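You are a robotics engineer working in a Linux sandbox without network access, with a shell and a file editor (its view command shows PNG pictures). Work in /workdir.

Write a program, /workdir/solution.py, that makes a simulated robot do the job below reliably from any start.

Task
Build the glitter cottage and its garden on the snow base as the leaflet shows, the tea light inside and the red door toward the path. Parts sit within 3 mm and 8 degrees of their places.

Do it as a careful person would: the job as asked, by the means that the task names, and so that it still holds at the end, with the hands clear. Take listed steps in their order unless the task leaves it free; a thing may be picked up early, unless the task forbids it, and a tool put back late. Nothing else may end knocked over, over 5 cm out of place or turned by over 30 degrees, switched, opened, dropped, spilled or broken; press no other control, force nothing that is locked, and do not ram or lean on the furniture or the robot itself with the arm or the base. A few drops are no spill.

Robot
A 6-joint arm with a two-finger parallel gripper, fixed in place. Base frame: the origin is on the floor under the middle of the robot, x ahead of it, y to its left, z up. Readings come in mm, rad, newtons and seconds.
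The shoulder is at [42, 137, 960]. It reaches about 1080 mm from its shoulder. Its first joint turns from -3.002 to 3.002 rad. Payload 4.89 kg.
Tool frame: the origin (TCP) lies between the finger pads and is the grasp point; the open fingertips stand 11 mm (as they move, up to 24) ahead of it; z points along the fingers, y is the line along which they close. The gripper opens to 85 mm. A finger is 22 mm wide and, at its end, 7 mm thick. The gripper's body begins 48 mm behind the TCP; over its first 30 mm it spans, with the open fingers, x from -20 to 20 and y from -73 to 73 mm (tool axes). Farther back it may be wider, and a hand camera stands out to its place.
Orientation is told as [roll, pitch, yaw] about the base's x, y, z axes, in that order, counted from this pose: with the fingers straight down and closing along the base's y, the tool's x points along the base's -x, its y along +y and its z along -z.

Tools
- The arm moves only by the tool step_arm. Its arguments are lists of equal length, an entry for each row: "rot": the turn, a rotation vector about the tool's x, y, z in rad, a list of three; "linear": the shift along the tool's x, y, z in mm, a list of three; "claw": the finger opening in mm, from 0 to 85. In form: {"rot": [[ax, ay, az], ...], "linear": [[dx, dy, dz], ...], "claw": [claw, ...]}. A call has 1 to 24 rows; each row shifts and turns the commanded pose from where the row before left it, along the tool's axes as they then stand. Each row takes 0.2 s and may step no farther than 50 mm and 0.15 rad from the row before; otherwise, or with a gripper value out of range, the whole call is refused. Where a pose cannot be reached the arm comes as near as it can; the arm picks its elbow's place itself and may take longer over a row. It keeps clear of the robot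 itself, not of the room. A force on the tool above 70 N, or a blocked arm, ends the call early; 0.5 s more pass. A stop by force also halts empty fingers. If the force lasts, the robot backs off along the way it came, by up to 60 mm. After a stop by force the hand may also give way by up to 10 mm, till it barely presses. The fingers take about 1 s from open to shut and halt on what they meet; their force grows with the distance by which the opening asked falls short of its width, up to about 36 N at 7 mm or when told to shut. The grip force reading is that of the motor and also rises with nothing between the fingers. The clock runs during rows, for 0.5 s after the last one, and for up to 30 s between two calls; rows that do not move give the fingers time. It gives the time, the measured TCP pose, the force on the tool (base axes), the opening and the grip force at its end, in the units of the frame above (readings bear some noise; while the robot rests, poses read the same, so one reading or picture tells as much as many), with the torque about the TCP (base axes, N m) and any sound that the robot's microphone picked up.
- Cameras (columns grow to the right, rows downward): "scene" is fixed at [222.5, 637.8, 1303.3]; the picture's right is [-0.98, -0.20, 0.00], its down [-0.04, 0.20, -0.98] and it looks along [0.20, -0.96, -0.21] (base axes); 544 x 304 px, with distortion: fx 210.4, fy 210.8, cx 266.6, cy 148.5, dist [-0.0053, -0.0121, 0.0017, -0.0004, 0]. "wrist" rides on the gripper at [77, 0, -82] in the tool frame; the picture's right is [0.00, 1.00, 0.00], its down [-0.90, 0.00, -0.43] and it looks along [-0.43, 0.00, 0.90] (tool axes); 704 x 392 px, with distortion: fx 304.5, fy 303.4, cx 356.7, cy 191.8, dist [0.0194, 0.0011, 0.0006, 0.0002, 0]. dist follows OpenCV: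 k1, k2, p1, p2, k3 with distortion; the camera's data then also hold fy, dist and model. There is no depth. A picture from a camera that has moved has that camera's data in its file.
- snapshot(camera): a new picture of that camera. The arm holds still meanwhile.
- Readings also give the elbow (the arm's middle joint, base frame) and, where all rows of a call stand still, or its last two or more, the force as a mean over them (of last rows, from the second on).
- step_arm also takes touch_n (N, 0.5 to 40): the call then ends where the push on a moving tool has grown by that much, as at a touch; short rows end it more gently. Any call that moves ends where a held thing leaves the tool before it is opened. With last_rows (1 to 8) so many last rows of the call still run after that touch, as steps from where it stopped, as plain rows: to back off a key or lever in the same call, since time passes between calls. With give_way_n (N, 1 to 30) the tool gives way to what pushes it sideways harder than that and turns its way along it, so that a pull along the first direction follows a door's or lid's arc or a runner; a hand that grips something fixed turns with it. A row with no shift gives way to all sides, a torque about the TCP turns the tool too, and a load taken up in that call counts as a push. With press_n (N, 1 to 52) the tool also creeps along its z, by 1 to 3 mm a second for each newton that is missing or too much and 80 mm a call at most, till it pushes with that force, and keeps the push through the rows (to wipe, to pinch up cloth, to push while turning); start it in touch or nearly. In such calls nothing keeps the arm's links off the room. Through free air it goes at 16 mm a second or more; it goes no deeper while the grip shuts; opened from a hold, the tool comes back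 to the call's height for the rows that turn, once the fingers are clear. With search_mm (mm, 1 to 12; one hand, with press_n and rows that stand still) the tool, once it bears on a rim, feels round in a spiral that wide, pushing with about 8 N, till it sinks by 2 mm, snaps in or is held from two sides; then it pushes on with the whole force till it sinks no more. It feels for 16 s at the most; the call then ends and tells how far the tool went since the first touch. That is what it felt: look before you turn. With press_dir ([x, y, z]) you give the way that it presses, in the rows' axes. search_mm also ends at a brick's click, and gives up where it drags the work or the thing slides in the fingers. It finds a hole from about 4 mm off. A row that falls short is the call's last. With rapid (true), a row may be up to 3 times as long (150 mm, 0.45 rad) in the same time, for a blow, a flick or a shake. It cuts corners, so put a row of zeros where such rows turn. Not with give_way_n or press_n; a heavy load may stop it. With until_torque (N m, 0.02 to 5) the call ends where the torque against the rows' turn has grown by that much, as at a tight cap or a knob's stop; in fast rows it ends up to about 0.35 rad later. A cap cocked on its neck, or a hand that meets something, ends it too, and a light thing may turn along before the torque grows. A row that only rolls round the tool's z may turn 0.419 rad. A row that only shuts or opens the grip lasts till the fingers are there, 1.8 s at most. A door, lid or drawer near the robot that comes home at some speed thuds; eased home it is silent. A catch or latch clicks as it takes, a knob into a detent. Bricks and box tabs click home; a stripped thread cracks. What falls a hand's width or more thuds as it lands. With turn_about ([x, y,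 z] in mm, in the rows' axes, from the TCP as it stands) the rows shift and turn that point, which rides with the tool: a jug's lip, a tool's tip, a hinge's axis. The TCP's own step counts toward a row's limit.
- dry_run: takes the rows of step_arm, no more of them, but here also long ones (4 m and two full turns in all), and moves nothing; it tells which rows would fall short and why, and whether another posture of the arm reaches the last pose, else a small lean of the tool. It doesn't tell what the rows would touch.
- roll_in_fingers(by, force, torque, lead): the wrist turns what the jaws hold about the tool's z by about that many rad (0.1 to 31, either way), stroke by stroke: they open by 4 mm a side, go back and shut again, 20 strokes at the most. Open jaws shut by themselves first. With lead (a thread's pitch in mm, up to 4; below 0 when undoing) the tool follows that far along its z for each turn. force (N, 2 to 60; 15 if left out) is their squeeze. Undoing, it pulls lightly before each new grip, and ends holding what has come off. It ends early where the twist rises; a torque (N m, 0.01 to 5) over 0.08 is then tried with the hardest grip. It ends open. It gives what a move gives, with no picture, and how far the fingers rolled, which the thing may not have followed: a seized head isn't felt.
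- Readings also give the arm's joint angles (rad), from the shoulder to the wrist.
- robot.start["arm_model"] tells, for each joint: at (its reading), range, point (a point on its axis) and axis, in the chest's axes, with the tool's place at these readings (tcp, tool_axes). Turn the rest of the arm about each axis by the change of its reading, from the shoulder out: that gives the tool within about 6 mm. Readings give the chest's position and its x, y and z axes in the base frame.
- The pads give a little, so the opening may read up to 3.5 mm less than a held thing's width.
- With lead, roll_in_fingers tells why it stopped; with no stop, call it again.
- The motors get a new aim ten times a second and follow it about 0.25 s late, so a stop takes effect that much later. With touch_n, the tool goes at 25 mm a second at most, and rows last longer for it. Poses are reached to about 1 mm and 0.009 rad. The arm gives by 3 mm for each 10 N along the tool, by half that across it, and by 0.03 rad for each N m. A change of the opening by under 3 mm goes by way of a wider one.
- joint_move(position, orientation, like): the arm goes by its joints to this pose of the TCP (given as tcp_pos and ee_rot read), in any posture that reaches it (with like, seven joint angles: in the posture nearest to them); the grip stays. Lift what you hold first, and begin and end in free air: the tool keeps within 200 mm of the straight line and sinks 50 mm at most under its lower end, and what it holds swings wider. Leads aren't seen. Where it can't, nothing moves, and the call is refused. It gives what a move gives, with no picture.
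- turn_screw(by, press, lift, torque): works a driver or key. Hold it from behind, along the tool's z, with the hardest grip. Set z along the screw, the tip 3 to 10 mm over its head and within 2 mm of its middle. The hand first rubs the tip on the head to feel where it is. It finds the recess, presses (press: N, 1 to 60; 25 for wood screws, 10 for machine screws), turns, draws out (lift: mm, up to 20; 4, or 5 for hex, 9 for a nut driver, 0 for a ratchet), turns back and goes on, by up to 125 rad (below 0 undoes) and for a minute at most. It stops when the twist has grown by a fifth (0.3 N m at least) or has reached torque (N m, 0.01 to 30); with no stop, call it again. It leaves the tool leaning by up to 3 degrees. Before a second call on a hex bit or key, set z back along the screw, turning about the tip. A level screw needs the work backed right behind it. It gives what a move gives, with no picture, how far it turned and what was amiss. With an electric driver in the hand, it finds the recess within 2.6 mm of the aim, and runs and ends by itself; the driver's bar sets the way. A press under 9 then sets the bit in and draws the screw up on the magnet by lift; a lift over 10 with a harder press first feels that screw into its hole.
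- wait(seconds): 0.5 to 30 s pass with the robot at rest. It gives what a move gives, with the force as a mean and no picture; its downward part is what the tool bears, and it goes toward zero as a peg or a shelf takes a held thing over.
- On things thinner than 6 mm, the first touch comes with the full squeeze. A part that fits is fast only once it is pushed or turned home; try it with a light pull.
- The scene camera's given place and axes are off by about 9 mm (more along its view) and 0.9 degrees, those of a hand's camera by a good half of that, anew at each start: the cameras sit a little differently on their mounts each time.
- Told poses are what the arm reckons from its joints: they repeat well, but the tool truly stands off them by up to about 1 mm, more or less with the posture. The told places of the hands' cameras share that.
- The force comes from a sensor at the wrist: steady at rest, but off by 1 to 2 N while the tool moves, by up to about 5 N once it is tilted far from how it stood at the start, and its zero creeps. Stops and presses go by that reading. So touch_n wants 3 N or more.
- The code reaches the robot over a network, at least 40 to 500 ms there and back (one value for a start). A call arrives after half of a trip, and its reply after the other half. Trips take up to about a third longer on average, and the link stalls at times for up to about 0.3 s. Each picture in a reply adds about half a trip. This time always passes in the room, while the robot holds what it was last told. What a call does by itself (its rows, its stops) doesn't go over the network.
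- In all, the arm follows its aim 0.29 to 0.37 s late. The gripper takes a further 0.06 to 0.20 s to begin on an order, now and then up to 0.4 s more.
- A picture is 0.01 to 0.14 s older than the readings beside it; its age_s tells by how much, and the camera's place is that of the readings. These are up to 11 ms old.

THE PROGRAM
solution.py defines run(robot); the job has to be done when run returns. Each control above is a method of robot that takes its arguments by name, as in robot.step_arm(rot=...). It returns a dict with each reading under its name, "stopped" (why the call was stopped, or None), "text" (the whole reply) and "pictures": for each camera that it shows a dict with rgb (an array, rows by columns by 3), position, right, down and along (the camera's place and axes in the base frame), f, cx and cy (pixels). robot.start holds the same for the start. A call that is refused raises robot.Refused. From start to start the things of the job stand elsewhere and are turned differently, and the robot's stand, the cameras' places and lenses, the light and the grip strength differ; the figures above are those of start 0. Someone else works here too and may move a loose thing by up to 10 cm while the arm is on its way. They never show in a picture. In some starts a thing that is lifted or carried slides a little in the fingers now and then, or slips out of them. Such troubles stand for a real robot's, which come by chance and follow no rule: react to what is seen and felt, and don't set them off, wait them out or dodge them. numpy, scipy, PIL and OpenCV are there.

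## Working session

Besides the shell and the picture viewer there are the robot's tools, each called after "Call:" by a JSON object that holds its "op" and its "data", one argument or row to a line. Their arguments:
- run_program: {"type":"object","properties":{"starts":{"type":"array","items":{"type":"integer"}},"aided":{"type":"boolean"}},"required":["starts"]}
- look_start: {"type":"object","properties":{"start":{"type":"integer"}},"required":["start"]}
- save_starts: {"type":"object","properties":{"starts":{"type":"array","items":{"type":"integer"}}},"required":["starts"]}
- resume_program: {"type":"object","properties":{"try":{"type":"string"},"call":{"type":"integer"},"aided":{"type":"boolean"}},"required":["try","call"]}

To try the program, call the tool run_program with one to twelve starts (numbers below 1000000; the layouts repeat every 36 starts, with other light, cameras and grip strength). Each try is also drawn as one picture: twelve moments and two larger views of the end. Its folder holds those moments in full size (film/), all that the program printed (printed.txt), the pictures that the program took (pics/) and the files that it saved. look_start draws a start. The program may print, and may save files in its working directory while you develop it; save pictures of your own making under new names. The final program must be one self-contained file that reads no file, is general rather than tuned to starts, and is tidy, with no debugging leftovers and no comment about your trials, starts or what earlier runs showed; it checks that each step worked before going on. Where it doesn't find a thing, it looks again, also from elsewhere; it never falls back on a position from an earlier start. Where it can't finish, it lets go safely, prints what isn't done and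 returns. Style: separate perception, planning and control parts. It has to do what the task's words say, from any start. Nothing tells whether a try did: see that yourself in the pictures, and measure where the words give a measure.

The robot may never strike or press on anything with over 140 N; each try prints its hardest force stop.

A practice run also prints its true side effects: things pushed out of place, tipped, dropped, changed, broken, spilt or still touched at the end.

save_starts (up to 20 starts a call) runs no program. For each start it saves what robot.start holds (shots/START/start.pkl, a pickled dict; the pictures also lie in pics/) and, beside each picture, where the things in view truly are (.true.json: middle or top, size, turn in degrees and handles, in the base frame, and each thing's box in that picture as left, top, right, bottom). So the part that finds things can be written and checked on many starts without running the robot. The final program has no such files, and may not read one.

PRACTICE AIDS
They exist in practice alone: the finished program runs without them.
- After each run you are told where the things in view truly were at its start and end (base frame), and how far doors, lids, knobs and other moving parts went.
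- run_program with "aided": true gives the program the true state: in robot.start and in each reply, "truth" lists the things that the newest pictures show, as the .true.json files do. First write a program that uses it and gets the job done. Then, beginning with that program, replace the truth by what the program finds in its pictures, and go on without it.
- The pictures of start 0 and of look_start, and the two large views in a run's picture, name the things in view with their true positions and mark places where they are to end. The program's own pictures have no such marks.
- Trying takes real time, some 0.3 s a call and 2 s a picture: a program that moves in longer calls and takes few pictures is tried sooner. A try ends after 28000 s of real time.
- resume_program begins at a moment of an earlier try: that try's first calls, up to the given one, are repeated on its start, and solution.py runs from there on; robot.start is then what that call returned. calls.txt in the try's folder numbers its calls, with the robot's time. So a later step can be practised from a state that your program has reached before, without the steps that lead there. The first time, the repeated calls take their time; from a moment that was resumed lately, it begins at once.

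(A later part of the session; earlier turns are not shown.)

```bash
cd /workdir; ls; wc -l src/*.py dev/wrap.py; cat src/00_head.py src/10_kit.py
```

```text
dev
pics
runs
shots
solution.py
src
start0
view
   154 src/00_head.py
   414 src/10_kit.py
   118 src/20_view.py
   218 src/25_fit.py
    68 src/30_table.py
   125 src/35_search.py
   126 src/37_hunt.py
   410 src/40_scene.py
    70 src/50_kin.py
   163 src/55_plan.py
   265 src/60_task.py
    98 src/70_arm.py
   186 src/75_cell.py
   217 src/78_hands.py
   150 src/80_job.py
    70 dev/wrap.py
  2852 total
"""Builds the glitter cottage and its garden on the snow base.

The file runs from the bottom up: geometry and the kit's measures, perception,
planning, control, and last the job itself. Lengths are in mm, angles in rad.
"""
import contextlib
import itertools
from dataclasses import dataclass, field, replace
from functools import cached_property, lru_cache

import cv2
import numpy as np
from scipy import ndimage
from scipy.optimize import least_squares
from scipy.spatial import ConvexHull
from scipy.spatial.transform import Rotation


# =============================================================================
# Geometry
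# =============================================================================

UP = np.array([0.0, 0.0, 1.0])
FINGERS_DOWN = np.diag([-1.0, 1.0, -1.0])


class Trouble(Exception):
    """A step did not work out."""


class Surprise(Trouble):
    """Things are not where they were last seen."""


class Impasse(Trouble):
    """There is no plan for things as they were last seen."""


def frame(position=(0, 0, 0), rotation=None):
    """A pose as a 4 x 4 matrix."""
    pose = np.eye(4)
    pose[:3, 3] = position
    if rotation is not None:
        pose[:3, :3] = rotation
    return pose


def turn(vector):
    return Rotation.from_rotvec(vector).as_matrix()


def turn_vector(rotation):
    return Rotation.from_matrix(rotation).as_rotvec()


def upright(x, y, z, yaw=0.0):
    return frame((x, y, z), turn(UP * yaw))


def nudge(six):
    """The pose made of a shift and a rotation vector."""
    return frame(six[:3], turn(six[3:]))


def as_six(pose):
    return np.r_[pose[:3, 3], turn_vector(pose[:3, :3])]


def inverse(pose):
    return np.linalg.inv(pose)


def apply(pose, points):
    return np.asarray(points, float) @ pose[:3, :3].T + pose[:3, 3]


def shifted(pose, shift):
    return frame(pose[:3, 3] + shift, pose[:3, :3])


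def raised(pose, height):
    return shifted(pose, UP * height)


def spun(pose, yaw):
    """A pose turned about its own z."""
    return pose @ upright(0, 0, 0, yaw)


def turns(count, span=2 * np.pi):
    return np.arange(count) * span / count


def yaw_of(pose):
    return np.arctan2(pose[1, 0], pose[0, 0])


def lean_of(pose):
    return np.arccos(np.clip(pose[2, 2], -1, 1))


def heading(angle):
    return np.array([np.cos(angle), np.sin(angle), 0.0])


def wrap(angle, period=2 * np.pi):
    return (angle + period / 2) % period - period / 2


def norm(vectors):
    return np.linalg.norm(vectors, axis=-1)


def unit(vectors):
    return vectors / np.maximum(norm(vectors), 1e-9)[..., None]


def swing(a, b):
    """The smallest rotation that takes the direction a to b."""
    axis = np.cross(a, b)
    return turn(unit(axis) * np.arctan2(norm(axis), np.dot(a, b)))


def gap_between(a, b):
    """Distance and angle between two poses."""
    return norm(a[:3, 3] - b[:3, 3]), norm(turn_vector(a[:3, :3].T @ b[:3, :3]))


def blend(a, b, share):
    rotation = a[:3, :3] @ turn(share * turn_vector(a[:3, :3].T @ b[:3, :3]))
    return frame(a[:3, 3] + share * (b[:3, 3] - a[:3, 3]), rotation)


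def line_of_poses(a, b, step=40.0, turn_step=0.12):
    """Poses from just after a up to b, on a straight line."""
    distance, angle = gap_between(a, b)
    count = max(1, int(np.ceil(max(distance / step, angle / turn_step))))
    return [blend(a, b, (i + 1) / count) for i in range(count)]


def hand_rotation(yaw, pitch=0.0):
    """Fingers down, the camera looking toward yaw; pitch swings the fingers that way too."""
    return turn(UP * yaw) @ turn([0, -pitch, 0]) @ FINGERS_DOWN


def way_up(hands):
    """The steepest way along which the pads slide off what is between them."""
    closing = hands[..., :3, 1]
    return unit(UP - closing * closing[..., 2:])


def told_pose(reply):
    return frame(reply["tcp_pos"], Rotation.from_euler("xyz", reply["ee_rot"]).as_matrix() @ FINGERS_DOWN)



# =============================================================================
# Shapes of the kit and of the hand
# =============================================================================

class Piece:
    """A convex piece of one colour. Only the outlines of crisp pieces are measured."""

    def __init__(self, points, colour, crisp=True):
        hull = ConvexHull(points)
        _, first, face = np.unique(hull.equations.round(4), axis=0, return_index=True, return_inverse=True)
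        self.planes, self.corners = hull.equations[first], hull.points[hull.vertices]
        self.triangles, self.normals = hull.points[hull.simplices], hull.equations[:, :3]
        self.colour, self.crisp = colour, crisp
        self.edges = [(*hull.points[np.delete(simplex, k)], face[i], face[j])
                      for i, simplex in enumerate(hull.simplices)
                      for k, j in enumerate(hull.neighbors[i]) if i < j and face[i] != face[j]]


def block(xs, ys, zs, colour, crisp=True):
    return Piece(list(itertools.product(xs, ys, zs)), colour, crisp)


def panel(outline, ys, colour, crisp=True):
    """An outline of (x, z) points, thickened along y."""
    return Piece([(x, y, z) for x, z in outline for y in ys], colour, crisp)


def slab(outline, zs, colour, crisp=True):
    """An outline of (x, y) points, thickened along z."""
    return Piece([(x, y, z) for x, y in outline for z in zs], colour, crisp)


def oval(x, y, a, b=None, count=28):
    angles = (np.arange(count) + 0.5) * 2 * np.pi / count
    swell = 2 / (1 + np.cos(np.pi / count))
    return np.c_[x + swell * a * np.cos(angles), y + swell * (b or a) * np.sin(angles)]


def turned(profile, colour, crisp=True, count=28):
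    """A round piece from its (radius, z) profile."""
    return Piece([(x, y, z) for radius, z in profile for x, y in oval(0, 0, radius, count=count)], colour, crisp)


def ball(radius, height, colour, crisp=True):
    angles = np.linspace(-1.35, 1.35, 8)
    return turned(zip(radius * np.cos(angles), height + radius * np.sin(angles)), colour, crisp, count=16)


class Solid:
    """A rigid thing made of convex pieces, with samples along its edges and on its skin."""

    SKIN_POINTS = 2000

    def __init__(self, pieces, spacing=2.0):
        self.pieces = pieces
        self.colours = np.array([piece.colour for piece in pieces])
        self.planes = np.vstack([piece.planes for piece in pieces])
        self.first = np.cumsum([0] + [len(piece.planes) for piece in pieces])[:-1]
        self.corners = np.vstack([piece.corners for piece in pieces])
        self.low, self.high = self.corners.min(0), self.corners.max(0)
        self.centre = (self.low + self.high) / 2
        self.radius = norm(self.corners - self.centre).max()
        self.spacing = spacing

    @cached_property
    def rims(self):
        """Samples of the edges: point, direction, two faces, piece, length, and whether both faces lie bare."""
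        rows = []
        for index, piece in enumerate(self.pieces):
            for a, b, *faces in piece.edges if piece.crisp else ():
                length = norm(b - a)
                count = max(1, round(length / self.spacing))
                rows += [(a + (b - a) * (i + 0.5) / count, (b - a) / length, self.first[index] + np.array(faces),
                          index, length / count) for i in range(count) if length > 0.3]
        columns = [np.array(column) for column in zip(*rows)]
        normals = self.planes[columns[2], :3]
        inward = unit(normals[:, ::-1] - normals * (normals[:, 0] * normals[:, 1]).sum(1)[:, None, None])
        bare = self.distance(columns[0][:, None] + 0.1 * normals - 0.2 * inward) > 0.01
        return [column[bare.any(1)] for column in columns + [bare.all(1)]]

    @cached_property
    def areas(self):
        triangles = np.vstack([piece.triangles for piece in self.pieces])
        return triangles, norm(np.cross(triangles[:, 1] - triangles[:, 0], triangles[:, 2] - triangles[:, 0])) / 2

    @property
    def skin_area(self):
        """The area that each point of the skin stands for."""
        return self.areas[1].sum() / self.SKIN_POINTS

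    @cached_property
    def skin(self):
        """Points spread evenly over the outer surface, with their normals and colours."""
        triangles, areas = self.areas
        normals = np.vstack([piece.normals for piece in self.pieces])
        colours = np.repeat(self.colours, [len(piece.normals) for piece in self.pieces])
        steps = np.arange(self.SKIN_POINTS) + 0.5
        which = np.searchsorted(np.cumsum(areas), steps * self.skin_area)
        a, b = np.sqrt(steps * 0.754878 % 1), steps * 0.569840 % 1
        points = np.einsum("nk,nkj->nj", np.c_[1 - a, a * (1 - b), a * b], triangles[which])
        outside = self.distance(points + 0.05 * normals[which]) > 0.04
        return points[outside], normals[which][outside], colours[which][outside]

    @cached_property
    def probes(self):
        """Points a few mm apart on the edges, to test for collisions."""
        points = np.vstack([np.linspace(a, b, int(norm(b - a) / 4) + 2) for piece in self.pieces
                            for a, b, *_ in piece.edges])
        return points[np.unique(np.round(points / max(3, self.radius / 14)), axis=0, return_index=True)[1]]

    @cached_property
    def outline(self):
        """The corners of a plate's outline, in its middle plane."""
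        corners = np.unique(np.vstack([piece.corners * [1, 0, 1] for piece in self.pieces if piece.crisp]).round(2), axis=0)
        ring = np.array([heading(angle + 0.1)[[0, 2, 1]] for angle in turns(12)])
        cover = (self.distance(corners[:, None] + 0.3 * ring) < 0).mean(1)
        return corners[(abs(cover - 0.5) > 0.05) & (cover < 1)]

    def distance(self, points):
        """How far points lie outside the solid, at least."""
        heights = points @ self.planes[:, :3].T + self.planes[:, 3]
        return np.maximum.reduceat(heights, self.first, axis=-1).min(-1)

    def cast(self, origin, rays):
        """How far each unit ray goes to meet the solid (inf for a miss), and which piece it meets."""
        depth, piece = np.full(len(rays), np.inf), np.zeros(len(rays), int)
        near = norm(np.cross(rays, self.centre - origin)) < self.radius
        if near.any():
            slope = rays[near] @ self.planes[:, :3].T + 1e-12
            reach = -(self.planes[:, :3] @ origin + self.planes[:, 3]) / slope
            enter = np.maximum.reduceat(np.where(slope < 0, reach, -np.inf), self.first, axis=1)
            leave = np.minimum.reduceat(np.where(slope > 0, reach, np.inf), self.first, axis=1)
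            enter[(enter > leave) | (enter < 0)] = np.inf
            depth[near], piece[near] = enter.min(1), enter.argmin(1)
        return depth, piece


WIDE_OPEN = 85.0
CAMERA_SLANT = 0.443
BASE_HEIGHT = 14.0
HOUSE_HEIGHT = 132.0
HOLE_DEPTH = 7.0
SLOT_DEPTH = 10.0
RACK_FLOOR = 5.0
RACK_GROOVE_DEPTH = 11.0
GROOVES = (-110, -66, -22, 22, 66, 110)
FACES = (-1.5, 1.5)
HOLES = ((0, 28, 18.4), (-85, 50, 9.9), (85, 50, 9.9), (-75, -22, 9.9), (80, -20, 12.9), (-30, -40, 7.9))
SLOTS = ((0, 58, 45.5), (0, -2, 45.5), (-58, -68, 35.5), (58, -68, 35.5))
STONES = ((3, -15), (-3, -29), (3, -43), (-3, -57), (3, -71))


def base_shape():
    """The snow base; its frame lies in its top, with the path toward -y."""
    outline = np.vstack([oval(x, y, 10, count=16) for x in (-100, 100) for y in (-70, 70)])
    film = (0, 0.02)
    return Solid([slab(outline, (-0.02, 0), "white"), slab(outline, (-BASE_HEIGHT, -0.02), "shade", False)]
                 + [slab(oval(*hole), film, "socket") for hole in HOLES]
                 + [block((x - half, x + half), (y - 1.68, y + 1.68), film, "socket") for x, y, half in SLOTS]
                 + [slab(oval(x, y, 8.1, 5.8, count=12), film, "stone") for x, y in STONES], spacing=3.0)


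def rack_shape():
    rails = [block((-50, 50), (y + side * 2.1, y + side * 8.9), (RACK_FLOOR, RACK_FLOOR + RACK_GROOVE_DEPTH), "wood")
             for y in GROOVES for side in (-1, 1)]
    return Solid([block((-50, 50), (-125, 125), (0, RACK_FLOOR), "wood")] + rails, spacing=4.0)


def leaflet_shape():
    """The leaning leaflet with its prop; its frame lies in the middle of its foot, and it leans toward +x."""
    sheet = Piece([(x + depth, y, z) for x, z in ((0, 3), (149, 263.5)) for y in (-210, 210) for depth in (0, 1.5)], "paper")
    prop = Piece([(x, y, z) for x, z in ((6, 0), (193, 0), (153, 258)) for y in (-200, 200)], "shade", False)
    return Solid([sheet, prop], spacing=6.0)


def window(half, height):
    return block((-half, half), (-1.55, 1.55), (height - half, height + half), "pane", False)


def gable_shape(feature):
    def eave(x):
        return x, 100 - abs(x) * 0.748

    horns = [panel([(side * 36.9, 36), (side * 45, 36), eave(side * 45), eave(side * 38.3), (side * 36.9, 68.5)],
                   FACES, "blue") for side in (-1, 1)]
    middle = panel([(-33.1, 36), (33.1, 36), (33.1, 71), eave(32), eave(0), eave(-32), (-33.1, 71)], FACES, "blue")
    return Solid([block((-45, 45), FACES, (0, 36), "blue"), middle, window(7.5, 73), feature] + horns)


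def wall_shape():
    legs = [block(xs, FACES, (0, 26.5), "pink") for xs in ((-40, -31.9), (-28.1, 28.1), (31.9, 40))]
    return Solid([block((-40, 40), FACES, (26.5, 58), "pink"), window(11, 32)] + legs)


def fence_shape():
    pickets = [panel([(x - 4.5, 19), (x + 4.5, 19), (x + 4.5, 31), (x, 36), (x - 4.5, 31)], FACES, "ivory")
               for x in np.linspace(-30.5, 30.5, 6)]
    return Solid([block((-35, 35), FACES, (0, 19), "ivory")] + pickets, spacing=1.5)


def roof_shape():
    slopes = [panel([(side * 55, 0), (side * 55, 3.6), (0, 44.8), (0, 41)], (-46, 46), "white") for side in (-1, 1)]
    gloom = panel([(-52, 0), (52, 0), (0, 39)], (-43, 43), "shade", False)
    return Solid(slopes + [gloom, block((-9, 9), (-9, 9), (38, 67.3), "red"),
                           block((-9.1, 9.1), (-9.1, 9.1), (67.3, 68.9), "white")], spacing=3.0)


def foot(radius, height, colour):
    return turned([(radius - 0.6, 0), (radius, 1), (radius, height)], colour, count=36)


def light_shape():
    return Solid([foot(17.9, 16.6, "ivory"), turned([(2.9, 16.6), (4.7, 23), (0.5, 34.5)], "amber", count=12)])


def tree_shape(colour):
    crown = turned([(11.1, 12), (12.9, 15), (12.8, 25), (9.6, 38), (5.8, 52), (1.7, 66)], colour, count=12)
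    return Solid([foot(9.5, 12, "wood"), crown])


def lantern_shape():
    return Solid([foot(7.5, 12.3, "black"), turned([(2.1, 12.3), (2.1, 46)], "black", count=12),
                  turned([(5.5, 46), (6.1, 58)], "amber", count=16),
                  turned([(7, 58), (0.5, 64.3)], "black", count=16)])


def snowman_shape():
    """The nose points along -y."""
    nose = Piece([(x, -9, 37 + z) for x, z in oval(0, 0, 1.8, count=6)] + [(0, -15.5, 37)], "carrot", False)
    return Solid([foot(12.5, 10.5, "snow"), ball(13.7, 19.7, "snow"), ball(10, 37.5, "snow"),
                  turned([(10, 28.5), (10, 31.5)], "red", False, 16), nose,
                  turned([(10, 43.7), (10, 45.2)], "black", count=16),
                  turned([(6, 45.2), (6, 54)], "black", count=16)])


def fingertip_lead(opening):
    """How far the fingertips stand ahead of the TCP."""
    return 24.3 - 57 * (1 - np.sqrt(1 - (opening / 114 - 0.1) ** 2))


@lru_cache(maxsize=None)
def fingers_shape(opening):
    """Both fingers with their links, in the tool frame."""
    inner, tip = opening / 2, fingertip_lead(opening)
    knuckle_y, knuckle_z = 55 + opening * 0.09, -63 - opening * 0.28
    outlines = [(11, [(inner, tip), (inner + 7.5, tip), (inner + 9, tip - 38), (inner, tip - 38)]),
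                (14, [(inner + 2, tip - 36), (inner + 13, tip - 28), (inner + 31, tip - 47), (inner + 28, tip - 57),
                      (inner + 2, tip - 49)]),
                (14, [(inner + 20, tip - 52), (inner + 31, tip - 47), (knuckle_y + 7, knuckle_z),
                      (knuckle_y, knuckle_z - 7), (knuckle_y - 6, knuckle_z)]),
                (20, [(inner + 2, tip - 42), (inner + 13, tip - 40), (20, -80), (7, -77)])]
    return Solid([Piece([(x, side * y, z) for y, z in outline for x in (-half, half)], "hand", False)
                  for half, outline in outlines for side in (-1, 1)])


@lru_cache(maxsize=None)
def hand_shape(opening, shut=None):
    """The gripper with its camera, in the tool frame; with shut, also the pads once they have closed to that."""
    pads = fingers_shape(shut).pieces[:2] if shut else []
    return Solid(fingers_shape(opening).pieces + pads + [
        turned([(38, -150), (38, -82)], "hand", count=12), block((-30, 30), (-38, 38), (-82, -62), "hand"),
        block((60, 102), (-22, 22), (-120, -72), "hand"), block((30, 90), (-15, 15), (-148, -105), "hand"),
        block((-64, -30), (-24, 24), (-118, -68), "hand")])


# =============================================================================
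# The parts, their grips and their seats
# =============================================================================

# How far a gripped part may sit off its place between the pads: along and around the tool's axes.
BY_FACES = (0.6, 0.6, 0.4, 0.003, 0.01, 0.004)
BY_ROUND = (0.6, 0.7, 0.35, 0.012, 0.008, 0.008)
BY_CORNERS = (0.8, 0.7, 0.6, 0.03, 0.04, 0.06)


@dataclass(frozen=True, eq=False)
class Grip:
    """The hand's pose in a thing's frame, the point between the pads, and the thing's width there."""
    pose: np.ndarray
    middle: np.ndarray
    width: float
    cost: float = 0.0
    slack: float = 13.0
    precise: bool = False
    edgewise: bool = False
    play: tuple = BY_FACES

    @property
    def ajar(self):
        """The opening at which the fingers pass over the thing."""
        return min(WIDE_OPEN, round(self.width + self.slack))

    def spun(self, yaw):
        return replace(self, pose=upright(0, 0, 0, yaw) @ self.pose, middle=turn(UP * yaw) @ self.middle)


def pinch(middle, width, rotation, bite, slide=0.0, **traits):
    """A grip whose pads reach past its middle by bite, and lie off it by slide along their breadth."""
    middle = np.array(middle, float)
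    position = middle - rotation[:, 2] * (fingertip_lead(width) - bite) + rotation[:, 0] * slide
    return Grip(frame(position, rotation), middle, width, **traits)


def pitched_grips(width, holds, precise_up_to, farthest, step=10, cost=0.0, play=BY_ROUND):
    """Grips that close along y, for each hold (x, z, bite, slide) and pitch; the first hold is the best."""
    return [pinch((x, 0, z), width, hand_rotation(0, pitch), bite, slide * np.sign(pitch),
                  cost=cost + 1.5 * abs(pitch) + 2 * np.clip(-pitch, 0, 0.35) + 0.5 * (index > 0), play=play,
                  precise=index == 0 and precise_up_to is not None and abs(pitch) < np.radians(precise_up_to + 1))
            for index, (x, z, bite, slide) in enumerate(holds)
            for pitch in np.radians(np.arange(-farthest, farthest + 1, step))]


def face_grips(middle, corner):
    """Grips on a plate's faces: at the middle of its top, at its upper corners, and from below at its lower ones."""
    x, z = corner
    below = pitched_grips(3, [(x, 9, 7, 0), (-x, 9, 7, 0)], None, 180, step=15, play=BY_FACES)
    return (pitched_grips(3, [middle, (x, z, 8, 0), (-x, z, 8, 0)], 40, 90, play=BY_FACES)
            + [grip for grip in below if grip.pose[0, 2] * grip.middle[0] < 1 and grip.pose[2, 2] > -0.6])


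def edge_grips(first, second, inward, leans=(0, 20, 35, 45, 55), cost=1.0):
    """Grips on a plate that lies flat, between two points (x, z) of its rim; the fingers lean to point inward."""
    first, second, inward = (np.array([x, 0, z], float) for x, z in (first, second, inward))
    middle, across, grips = (first + second) / 2, unit(second - first), []
    inward = unit(inward - across * (inward @ across))
    for face, lean, closing in itertools.product((-1, 1), np.radians(leans), (across, -across)):
        down = np.array([0, face, 0])
        along = down * np.cos(lean) + inward * np.sin(lean)
        rotation = np.array([np.cross(closing, along), closing, along]).T
        lowest = middle + 0.8 * down - (2.3 / np.tan(2 * lean) * inward if lean else 0)
        grip = pinch(lowest, norm(second - first), rotation, 0, -11 * np.sign(lean * rotation[:, 0] @ down),
                     cost=cost + lean, edgewise=True, play=BY_CORNERS)
        grips.append(replace(grip, middle=middle))
    return grips


@dataclass(frozen=True, eq=False)
class Kind:
    name: str
    solid: Solid
    grips: list
    sides: int = 36     # in how many turns about the part's z each grip can be taken
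    alike: int = 36     # in how many turns the part looks the same

    @property
    def flat(self):
        return self.sides == 2

    @property
    def round(self):
        return self.sides > 4

    def admits(self, grip):
        """Whether the open hand clears the part, and the pads close on nothing but their hold."""
        hand, probes = hand_shape(grip.ajar), apply(inverse(grip.pose), self.solid.probes)
        return (min(hand.distance(probes).min(), self.solid.distance(apply(grip.pose, hand.corners)).min()) > 1.5
                and (grip.edgewise or fingers_shape(grip.width).distance(probes).min() > -0.8))

    @cached_property
    def rows(self):
        """For each grip, the cheapest first, its turns about z; those that the part does not admit cost inf."""
        rows = [[grip.spun(yaw) for yaw in turns(self.sides)] for grip in sorted(self.grips, key=lambda grip: grip.cost)]
        return [[grip if self.admits(grip) else replace(grip, cost=np.inf) for grip in row] for row in rows]


DOOR = block((-11, 11), (-3.5, -1.4), (10, 50), "red", False)
GABLE_GRIPS = (face_grips((0, 84, 14, 0), (30, 60)) + edge_grips((26, 0), (40, 71), (-1, 0), (20, 35, 45, 55))
               + edge_grips((45.5, 0), (45.5, 71.3), (-1, 0), (0,)))
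TREE_GRIPS = pitched_grips(25, [(0, 20, 6.5, 0), (0, 20, 4, 5)], 30, 90)

TEA_LIGHT = Kind("tea light", light_shape(), pitched_grips(36, [(0, 13.8, 2.6, 0), (0, 10.5, 3.5, -5)], 15, 130, step=5))
DOOR_GABLE = Kind("door gable", gable_shape(DOOR), GABLE_GRIPS, sides=2, alike=1)
WINDOW_GABLE = Kind("window gable", gable_shape(window(10, 42)), GABLE_GRIPS, sides=2, alike=2)
SIDE_WALL = Kind("side wall", wall_shape(), sides=2, alike=2, grips=(
    face_grips((0, 48, 10, 0), (28, 46))
    + edge_grips((-40, 44), (40, 44), (0, -1)) + edge_grips((20, 0), (20, 58), (-1, 0), cost=1.5)))
FENCE = Kind("fence", fence_shape(), sides=2, alike=2, grips=(
    face_grips((0, 26, 10, 0), (24, 24))
    + edge_grips((-35, 26), (35, 26), (0, -1)) + edge_grips((18.3, 0), (18.3, 36), (-1, 0), cost=2)))
ROOF = Kind("roof", roof_shape(), sides=4, alike=2, grips=(
    pitched_grips(18, [(0, 58, 9, 0), (0, 60, 6, 0)], 60, 110, play=BY_FACES)
    + [grip.spun(np.pi / 4) for grip in pitched_grips(25.5, [(0, 59, 7, 0)], 50, 60, cost=2, play=BY_CORNERS)]))
GREEN_TREE = Kind("green tree", tree_shape("fir"), TREE_GRIPS)
CREAM_TREE = Kind("cream tree", tree_shape("straw"), TREE_GRIPS)
LANTERN = Kind("lantern", lantern_shape(), pitched_grips(13, [(0, 55, 8, 0), (0, 54, 3.5, 7)], 30, 90))
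SNOWMAN = Kind("snowman", snowman_shape(), pitched_grips(27, [(0, 19.7, 6.5, 0), (0, 19.7, 4, 5)], 30, 90), alike=1)

RACK_GRIPS = [pinch((0, GROOVES[0], 12), 17.8, hand_rotation(yaw), 4.5) for yaw in turns(2)]
# One finger goes into an empty socket, the other over the edge.
BASE_GRIPS = [pinch(middle, width, hand_rotation(yaw + flip), 5, slack=7) for flip in turns(2)
              for middle, width, yaw in (((98.4, -20, 0), 23.3, np.pi / 2), ((0, 61.4, 0), 37.2, 0))]


@dataclass(frozen=True, eq=False)
class Seat:
    """Where a part ends, in the base's frame, and how far it travels down in its guides to get there."""
    kind: Kind
    pose: np.ndarray
    depth: float


def socket(kind, place):
    depth = SLOT_DEPTH if kind.flat else HOLE_DEPTH
    return Seat(kind, upright(*place[:2], -depth), depth)


LEAFLET_ORDER = (
    socket(TEA_LIGHT, HOLES[0]), socket(WINDOW_GABLE, SLOTS[0]), socket(DOOR_GABLE, SLOTS[1]),
    Seat(SIDE_WALL, upright(-35, 28, 0, np.pi / 2), 39), Seat(SIDE_WALL, upright(35, 28, 0, np.pi / 2), 39),
    Seat(ROOF, upright(0, 28, 49), 14),
    socket(GREEN_TREE, HOLES[1]), socket(GREEN_TREE, HOLES[2]), socket(CREAM_TREE, HOLES[3]),
    socket(LANTERN, HOLES[5]), socket(SNOWMAN, HOLES[4]), socket(FENCE, SLOTS[2]), socket(FENCE, SLOTS[3]))
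```

```bash
cd /workdir; cat src/78_hands.py src/80_job.py
```

```text
class Handling:
    """Picks parts up, puts them down, and slides the base and the rack; each checked by sight and by feel."""

    # Where to aim, beside the place that the pictures give, when a part has met the rim of its seat.
    SLOT_AIMS = ((0, 0), (0, 0), (0, 0.4), (0, -0.4), (0.6, 0), (-0.6, 0), (0, 0.8), (0, -0.8))
    GROOVE_AIMS = tuple((0, across) for across in (0, 0.6, -0.6, 1.2, -1.2, 1.8, -1.8, 2.4, -2.4))
    HOLE_AIMS = ((0, 0), (0, 0)) + tuple(0.6 * heading(angle)[:2] for angle in turns(6)[[0, 3, 1, 4, 2, 5]])
    HOVER = 4.5

    def __init__(self, cell):
        self.cell, self.arm, self.scene = cell, cell.arm, cell.scene
        self.wary = False

    def confirm_surroundings(self, view):
        """Something unexpected in view is worth a new survey, but not twice in a row."""
        self.wary = not self.wary and self.scene.changed(view)
        if self.wary:
            raise Surprise("something on the table has moved")

    def confirm_held(self, view, clean):
        cell = self.cell
        if cell.grasp.measure(view, self.scene.things(cell.held), clean) < 0.25 and not cell.grasp.jammed:
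            cell.grasp.jammed = True
            raise Trouble(f"the {cell.held.name} does not sit in the hand as it should")
        cell.expect()

    def reach_down(self, hand, grip, rise):
        """From above a pose of the hand, lines the open fingers up and goes down to it by feel."""
        arm, way = self.arm, way_up(hand)
        middle, closing = apply(inverse(grip.pose), grip.middle), unit(hand[:2, 1])
        self.cell.expect(arm.correct(shifted(hand, way * rise)))
        rise = (arm.pose - hand)[2, 3] / way[2]
        arm.settle(middle, apply(hand, middle) + way * rise,
                   np.array([np.array([-closing[1], closing[0]]) / (0.7 if grip.edgewise else 1.2), closing / 0.4]))
        tips = [apply(hand, fingers_shape(round(opening)).corners) for opening in (arm.claw, grip.width)]
        gap, shut_gap = ((corners[:, 2] - self.scene.floor(corners)).min() / way[2] for corners in tips)
        if not -1 < shut_gap < 3.5:
            return self.cell.expect(arm.shift(-way * rise, 8, touch_n=6))
        self.cell.expect(arm.shift(-way * (rise - 3), 8, touch_n=6))
        arm.shift(-way * (3 + gap + 3), 0.6, touch_n=3)
        touched = arm.touched
        note("  floor", gap, (arm.pose - hand)[2, 3], touched, arm.force)  #DBG
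        self.cell.expect(arm.shift(way * (gap if touched else gap + 3), 3, rest=2))

    def withdraw(self, rise):
        """Goes up and clear, as far as the arm gets."""
        self.arm.aim = self.arm.pose
        self.arm.shift(way_up(self.arm.pose) * rise, 8)

    def pick(self, part, grip):
        cell, arm, holder = self.cell, self.arm, part.holder
        lift = max(22, part.seat.depth + 8 if part.seat else 0)
        rise = overhead(part.solid, part.rest, grip)
        arm.claw = grip.ajar
        cell.travel(shifted(part.rest @ grip.pose, rise * way_up(part.rest @ grip.pose)))
        views = [cell.look()]
        for thing in filter(None, (holder, part)):
            cell.confirm(thing, views)
        self.confirm_surroundings(views[0])
        if part.groove is not None:
            arm.claw = max(grip.ajar, 2 * abs(apply(inverse(part.rest), part.corners)[:, 1]).max() + 8)
        try:
            self.reach_down(part.rest @ grip.pose, grip, rise)
            views.append(cell.look())
            cell.confirm(part, views, 2)
            arm.grip(grip.squeeze)
            note("  gripped", arm.opening, arm.reply["finger_force"], arm.force, off(part.rest @ grip.pose, arm.pose))  #DBG
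            if not arm.holding or abs(arm.opening - grip.width) > 4:
                raise Trouble(f"the fingers did not close on the {part.name}")
        except Trouble:
            part.failed_grips.append(grip)
            arm.grip(max(grip.ajar, arm.opening))
            self.withdraw(rise)
            raise
        cell.grasp, part.holder, part.seat = Grasp(part, grip, arm.pose), None, None
        cell.grasp.measure(cell.look(), self.scene.things(part), clean=True, lifted=False)
        cell.expect(arm.shift(UP * lift, 5))
        view = cell.look()
        seen = cell.grasp.measure(view, self.scene.things(part), clean=True) > 0.25
        if not (seen and cell.grasp.firm) or holder and not self.scene.refit(holder, [view], 3):
            arm.shift(UP * -lift, 2, touch_n=5)
            self.let_go(grip.ajar, rise + lift)
            part.forget()
            raise Surprise(f"the {part.name} did not come up as it should")
        part.failed_grips.clear()

    def let_go(self, opening, rise):
        self.cell.grasp = None
        self.arm.grip(opening)
        self.withdraw(rise)

    def set_down(self):
        """Lowers the held part right where it is till it bears on something, and lets go."""
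        self.lower(self.arm.pose[2, 3] - self.scene.table.height, 4)
        self.let_go(self.cell.grasp.grip.ajar, 80)

    def put(self, place, goal):
        """Takes the held part to a goal, which is given in the frame of the place's holder if it has one."""
        cell, arm, grasp, part, holder = self.cell, self.arm, self.cell.grasp, self.cell.held, place.holder

        def target():
            return holder.pose @ goal if holder else goal

        cell.travel(raised(target(), place.depth + 30) @ inverse(grasp.pose))
        view = cell.look()
        if holder:
            cell.confirm(holder, [view])
        self.confirm_held(view, clean=True)
        self.confirm_surroundings(view)
        opening = max(grasp.grip.ajar - 4, min(grasp.grip.width + 8, WIDE_OPEN))
        hand = target() @ inverse(grasp.pose)
        if place.seat and not grasp.firm or not cell.motion.passable([hand], cell.motion.bodies(opening), self.scene.things(part), 0):
            raise Trouble(f"the {part.name} has slid too far in the fingers")
        try:
            if holder:
                self.insert(place, target)
            else:
                cell.expect(arm.correct(raised(hand, 22), 10))
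                self.lower(27, 3)
        except Trouble:
            self.withdraw(place.depth + 30)
            raise
        part.pose, part.holder, part.seat = (place.after.pose if place.after else target()), holder, place.seat
        self.let_go(opening, max(place.depth + 30, overhead(part.solid, target(), grasp.grip)))
        view = cell.look()
        if holder:
            cell.confirm(holder, [view], 3)
        cell.confirm(part, [view], 4 if holder else 8)
        note("  seated", off(target(), part.pose))  #DBG

    def lower(self, distance, force):
        """Lowers the held part by this distance, or till it bears on something; tells whether it does."""
        self.cell.expect(self.arm.shift(UP * -distance, 1.2, touch_n=force, rest=3), touch_is_fine=True)
        return self.arm.touched

    def line_up(self, place, target, aim):
        """Brings the held part just over its guides, by the pictures of both."""
        cell, arm, grasp, kind = self.cell, self.arm, self.cell.grasp, self.cell.held.kind
        for reach in (2, 1.5):
            view = cell.look()
            cell.confirm(place.holder, [view], reach)
            self.confirm_held(view, clean=False)
            axes = (place.holder.pose @ place.seat.pose if place.seat else place.holder.pose)[:2, :2].T
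            hand = raised(target(), place.depth + self.HOVER) @ inverse(grasp.pose)
            distance, angle = gap_between(hand, arm.pose)
            if angle > 0.012 or distance > 2.5:
                cell.expect(arm.correct(hand, 10))
            heights = apply(target(), kind.solid.corners)[:, 2]
            foot = kind.solid.corners[heights < heights.min() + 0.5].mean(0)
            tolerance = (1, 0.2) if not place.seat else (0.3, 0.1) if kind.flat else (0.5, 0.5) if kind is ROOF else (0.18, 0.18)
            if not arm.settle(apply(grasp.pose, foot), apply(target(), foot) + np.r_[aim @ axes, 0],
                              axes / np.array(tolerance)[:, None]):
                break
        cell.expect()

    def insert(self, place, target):
        """Lowers the held part into its guides; where it meets their rim, it lifts and aims again."""
        cell, arm, grasp = self.cell, self.arm, self.cell.grasp

        def height():
            return (arm.pose @ grasp.pose - target())[2, 3]

        def hover(beside=0 * UP):
            return shifted(target(), beside + UP * (place.depth + self.HOVER)) @ inverse(grasp.pose)

        if not place.seat:
            cell.expect(arm.correct(raised(hover(5.5 * place.holder.pose[:3, 1]), 22), 10))
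            if self.lower(22 + self.HOVER + 5, 2.5):
                note("  rail", height() - place.depth)  #DBG
                grasp.shift_by(arm.pose[2, :3] * (place.depth - height() - 0.5))
            cell.expect(arm.shift(UP * (place.depth + self.HOVER - height()), 2))
        cell.expect(arm.correct(hover(), 5, touch_n=5), touch_is_fine=True)
        aims = self.GROOVE_AIMS if not place.seat else self.SLOT_AIMS if cell.held.kind.flat else self.HOLE_AIMS
        for aim in np.array(() if arm.touched else aims):
            self.line_up(place, target, aim)
            cell.expect(arm.follow([], rest=2))
            free = arm.force
            if place.depth:
                self.lower(height() - place.depth + 2.5, 12 if place.seat else 3)
            note("  entry", aim, height(), arm.force - free)  #DBG
            if (arm.force - free)[2] < 2.5:
                self.lower(height() + 2, 6 if place.seat else 3)
                note("  down", height(), arm.force - free)  #DBG
                if height() < np.clip(place.depth - 3, 2.5, 7):
                    return
            note("  JAM")  #DBG
            cell.expect(arm.shift(UP * (max(place.depth - height(), 0) + self.HOVER + 0.5), 2))
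        grasp.jammed = True
        raise Trouble(f"the {cell.held.name} does not go into its place")

    def transfer(self, transfer):
        place = transfer.place
        goal = inverse(place.holder.pose) @ transfer.goal if place.holder else transfer.goal
        if not self.cell.grasp:
            self.pick(transfer.part, transfer.grip)
        self.put(place, goal)

    def slide(self, slide):
        cell, arm, thing, grip = self.cell, self.arm, slide.thing, slide.grip
        arm.claw = grip.ajar
        cell.travel(raised(thing.pose @ grip.pose, 50))
        view = cell.look()
        cell.confirm(thing, [view])
        self.confirm_surroundings(view)
        try:
            self.reach_down(thing.pose @ grip.pose, grip, 50)
            arm.grip(grip.squeeze)
            note("  slide grip", arm.opening, arm.reply["finger_force"], arm.force)  #DBG
            hold = inverse(thing.pose) @ arm.aim
            cell.expect(arm.follow([pose @ hold for pose in line_of_poses(thing.pose, slide.goal, 4, 0.025)], touch_n=15))
            note("  slid", arm.opening, arm.reply["finger_force"], arm.force)  #DBG
            self.scene.move(thing, slide.goal)
        finally:
            self.let_go(grip.ajar, 50)
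        cell.confirm(thing, [cell.look()], 8)


# =============================================================================
# The job
# =============================================================================

class Job:
    """Fills the seats in the leaflet's order; after any trouble it looks at everything again and plans anew."""

    PATIENCE = 30   # what may be spent on one seat: a move costs 1, a trouble 1 more, and an impasse 5 more

    def __init__(self, robot):
        self.cell = Cell(robot)
        self.scene = self.cell.scene
        self.planner = Planner(self.cell.motion)
        self.handling = Handling(self.cell)
        self.homes = {}
        self.calibrated = self.surveyed = self.inspected = False

    @property
    def open_seats(self):
        return [seat for seat in LEAFLET_ORDER if not self.scene.is_filled(seat)]

    def home(self, thing):
        return self.homes.get(thing, thing.pose)

    def transfer(self, transfer):
        note("  plan", transfer.part.name, transfer.cost, np.degrees(np.arccos(min(1, -transfer.grip.pose[2, 2]))), transfer.grip.width,  #DBG
             "seat" if transfer.place.seat else transfer.goal[:3, 3])  #DBG
        self.handling.transfer(transfer)

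    def clear_away(self, part, away_from):
        transfer = self.planner.errand(part).aside([away_from])
        if not transfer:
            raise Impasse(f"the {part.name} is in the way of the {away_from.name}")
        self.transfer(transfer)

    def slide(self, slide):
        """Slides the base or the rack, or else first takes away one of the parts in its way."""
        self.homes.setdefault(slide.thing, slide.thing.pose)
        if slide.blockers:
            return self.clear_away(slide.blockers[0], slide.thing.at(slide.goal))
        note("  plan slide", slide.thing.name, off(slide.thing.pose, slide.goal))  #DBG
        self.handling.slide(slide)

    def rack_return(self):
        """The slide that puts the rack back, if it was moved and is no longer needed nearer."""
        rack, home = self.scene.rack, self.home(self.scene.rack)
        distance, angle = gap_between(rack.pose, home)
        orderly = all(part.pose is not None and part.standing for part in self.scene.parts if part.kind.flat)
        if (distance > 8 or angle > 0.06) and orderly and self.planner.plates_in_reach(home, 8):
            return self.planner.slide_to(rack, home)
        return None

    def put_down(self, seat=None):
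        """Takes the held part to the seat if it is gripped well enough for that, else to any safe place."""
        part, grasp = self.cell.held, self.cell.grasp
        errand = self.planner.errand(part)
        ready = seat and part.kind is seat.kind and grasp.grip.precise and grasp.firm and not (grasp.jammed or part.faceless)
        transfer = ready and errand.held(grasp.actual, seat) or errand.held(grasp.actual)
        if not transfer:
            raise Impasse(f"there is no place to put the {part.name} down")
        self.transfer(transfer)

    def fill(self, seat):
        """Makes one move toward filling a seat. What has fallen, or lies on the base, comes first."""
        scene, planner = self.scene, self.planner
        loose = [part for part in scene.parts if part.pose is not None and not part.home]
        strays = [part for part in loose if scene.on_base(part)]
        parts = [part for part in loose if part.kind is seat.kind]
        if strays and strays[0] not in parts:
            return self.clear_away(strays[0], scene.base)
        parts = strays[:1] or [part for part in parts if not part.standing] or parts
        if not parts:
            raise Impasse(f"the {seat.kind.name} is not in sight")
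        slide = self.rack_return() if scene.riders(scene.base) or strays else planner.base_slide(self.home(scene.base))
        if slide:
            return self.slide(slide)
        for part in parts:
            if part.faceless and part.standing:
                self.cell.find_nose(part)
        transfer = planner.direct(parts, seat)
        slide = not transfer and seat.kind.flat and parts[0].standing and planner.rack_slide(self.home(scene.rack))
        if slide:
            return self.slide(slide)
        transfer = transfer or planner.staged(parts, seat) or planner.unblocking(parts, seat)
        if transfer:
            return self.transfer(transfer)
        slide = not strays and planner.base_slide(self.home(scene.base))
        if not slide:
            raise Impasse(f"the arm finds no way to bring the {seat.kind.name} to its place")
        self.slide(slide)

    def advance(self):
        """Does the next thing that there is to do."""
        seat = next(iter(self.open_seats), None)
        if not self.calibrated:
            self.cell.calibrate(self.cell.find_table())
            self.calibrated = True
        elif not self.surveyed:
            self.cell.survey()
            self.surveyed = True
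        elif self.cell.grasp:
            self.put_down(seat)
        elif seat:
            self.fill(seat)
        elif slide := self.rack_return():
            self.slide(slide)
        else:
            self.inspected = self.surveyed = self.cell.inspect()

    def build(self):
        """Works till the build has passed its inspection, or patience with one seat runs out. Gives the last trouble."""
        spent, reason = np.zeros(len(LEAFLET_ORDER) + 1), "too many moves"
        while not self.inspected:
            left = len(self.open_seats)
            if spent[left] >= self.PATIENCE:
                return reason
            if not spent[left]: note("==", self.open_seats[0].kind.name if left else "end", self.cell.arm.reply["clock"])  #DBG
            try:
                spent[left] += 1 if self.surveyed else 0.1
                self.advance()
            except (Trouble, ValueError) as trouble:
                note("TROUBLE", trouble, _tb.format_exc() if isinstance(trouble, ValueError) else "")  #DBG
                spent[left] += 5 if isinstance(trouble, Impasse) else 1
                self.surveyed &= bool(self.cell.grasp) and not isinstance(trouble, Surprise)
                reason = str(trouble)
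        return None

    def finish(self):
        """Sets down what is still held, and takes the hand away."""
        for step in (self.put_down, self.handling.set_down, self.cell.stand_clear):
            if self.calibrated and (self.cell.grasp or step == self.cell.stand_clear):
                with contextlib.suppress(Trouble):
                    step()

    def run(self):
        reason = self.build()
        self.finish()
        if reason:
            print(f"Stopped: {reason}.")
        for seat in self.open_seats:
            print(f"Not done: the {seat.kind.name} is not in its place.")
        rack = self.scene.rack
        if rack in self.homes and rack.pose is not None and gap_between(rack.pose, self.homes[rack])[0] > 30:
            print("Not done: the rack is not back where it stood.")


def run(robot):
    Job(robot).run()
```

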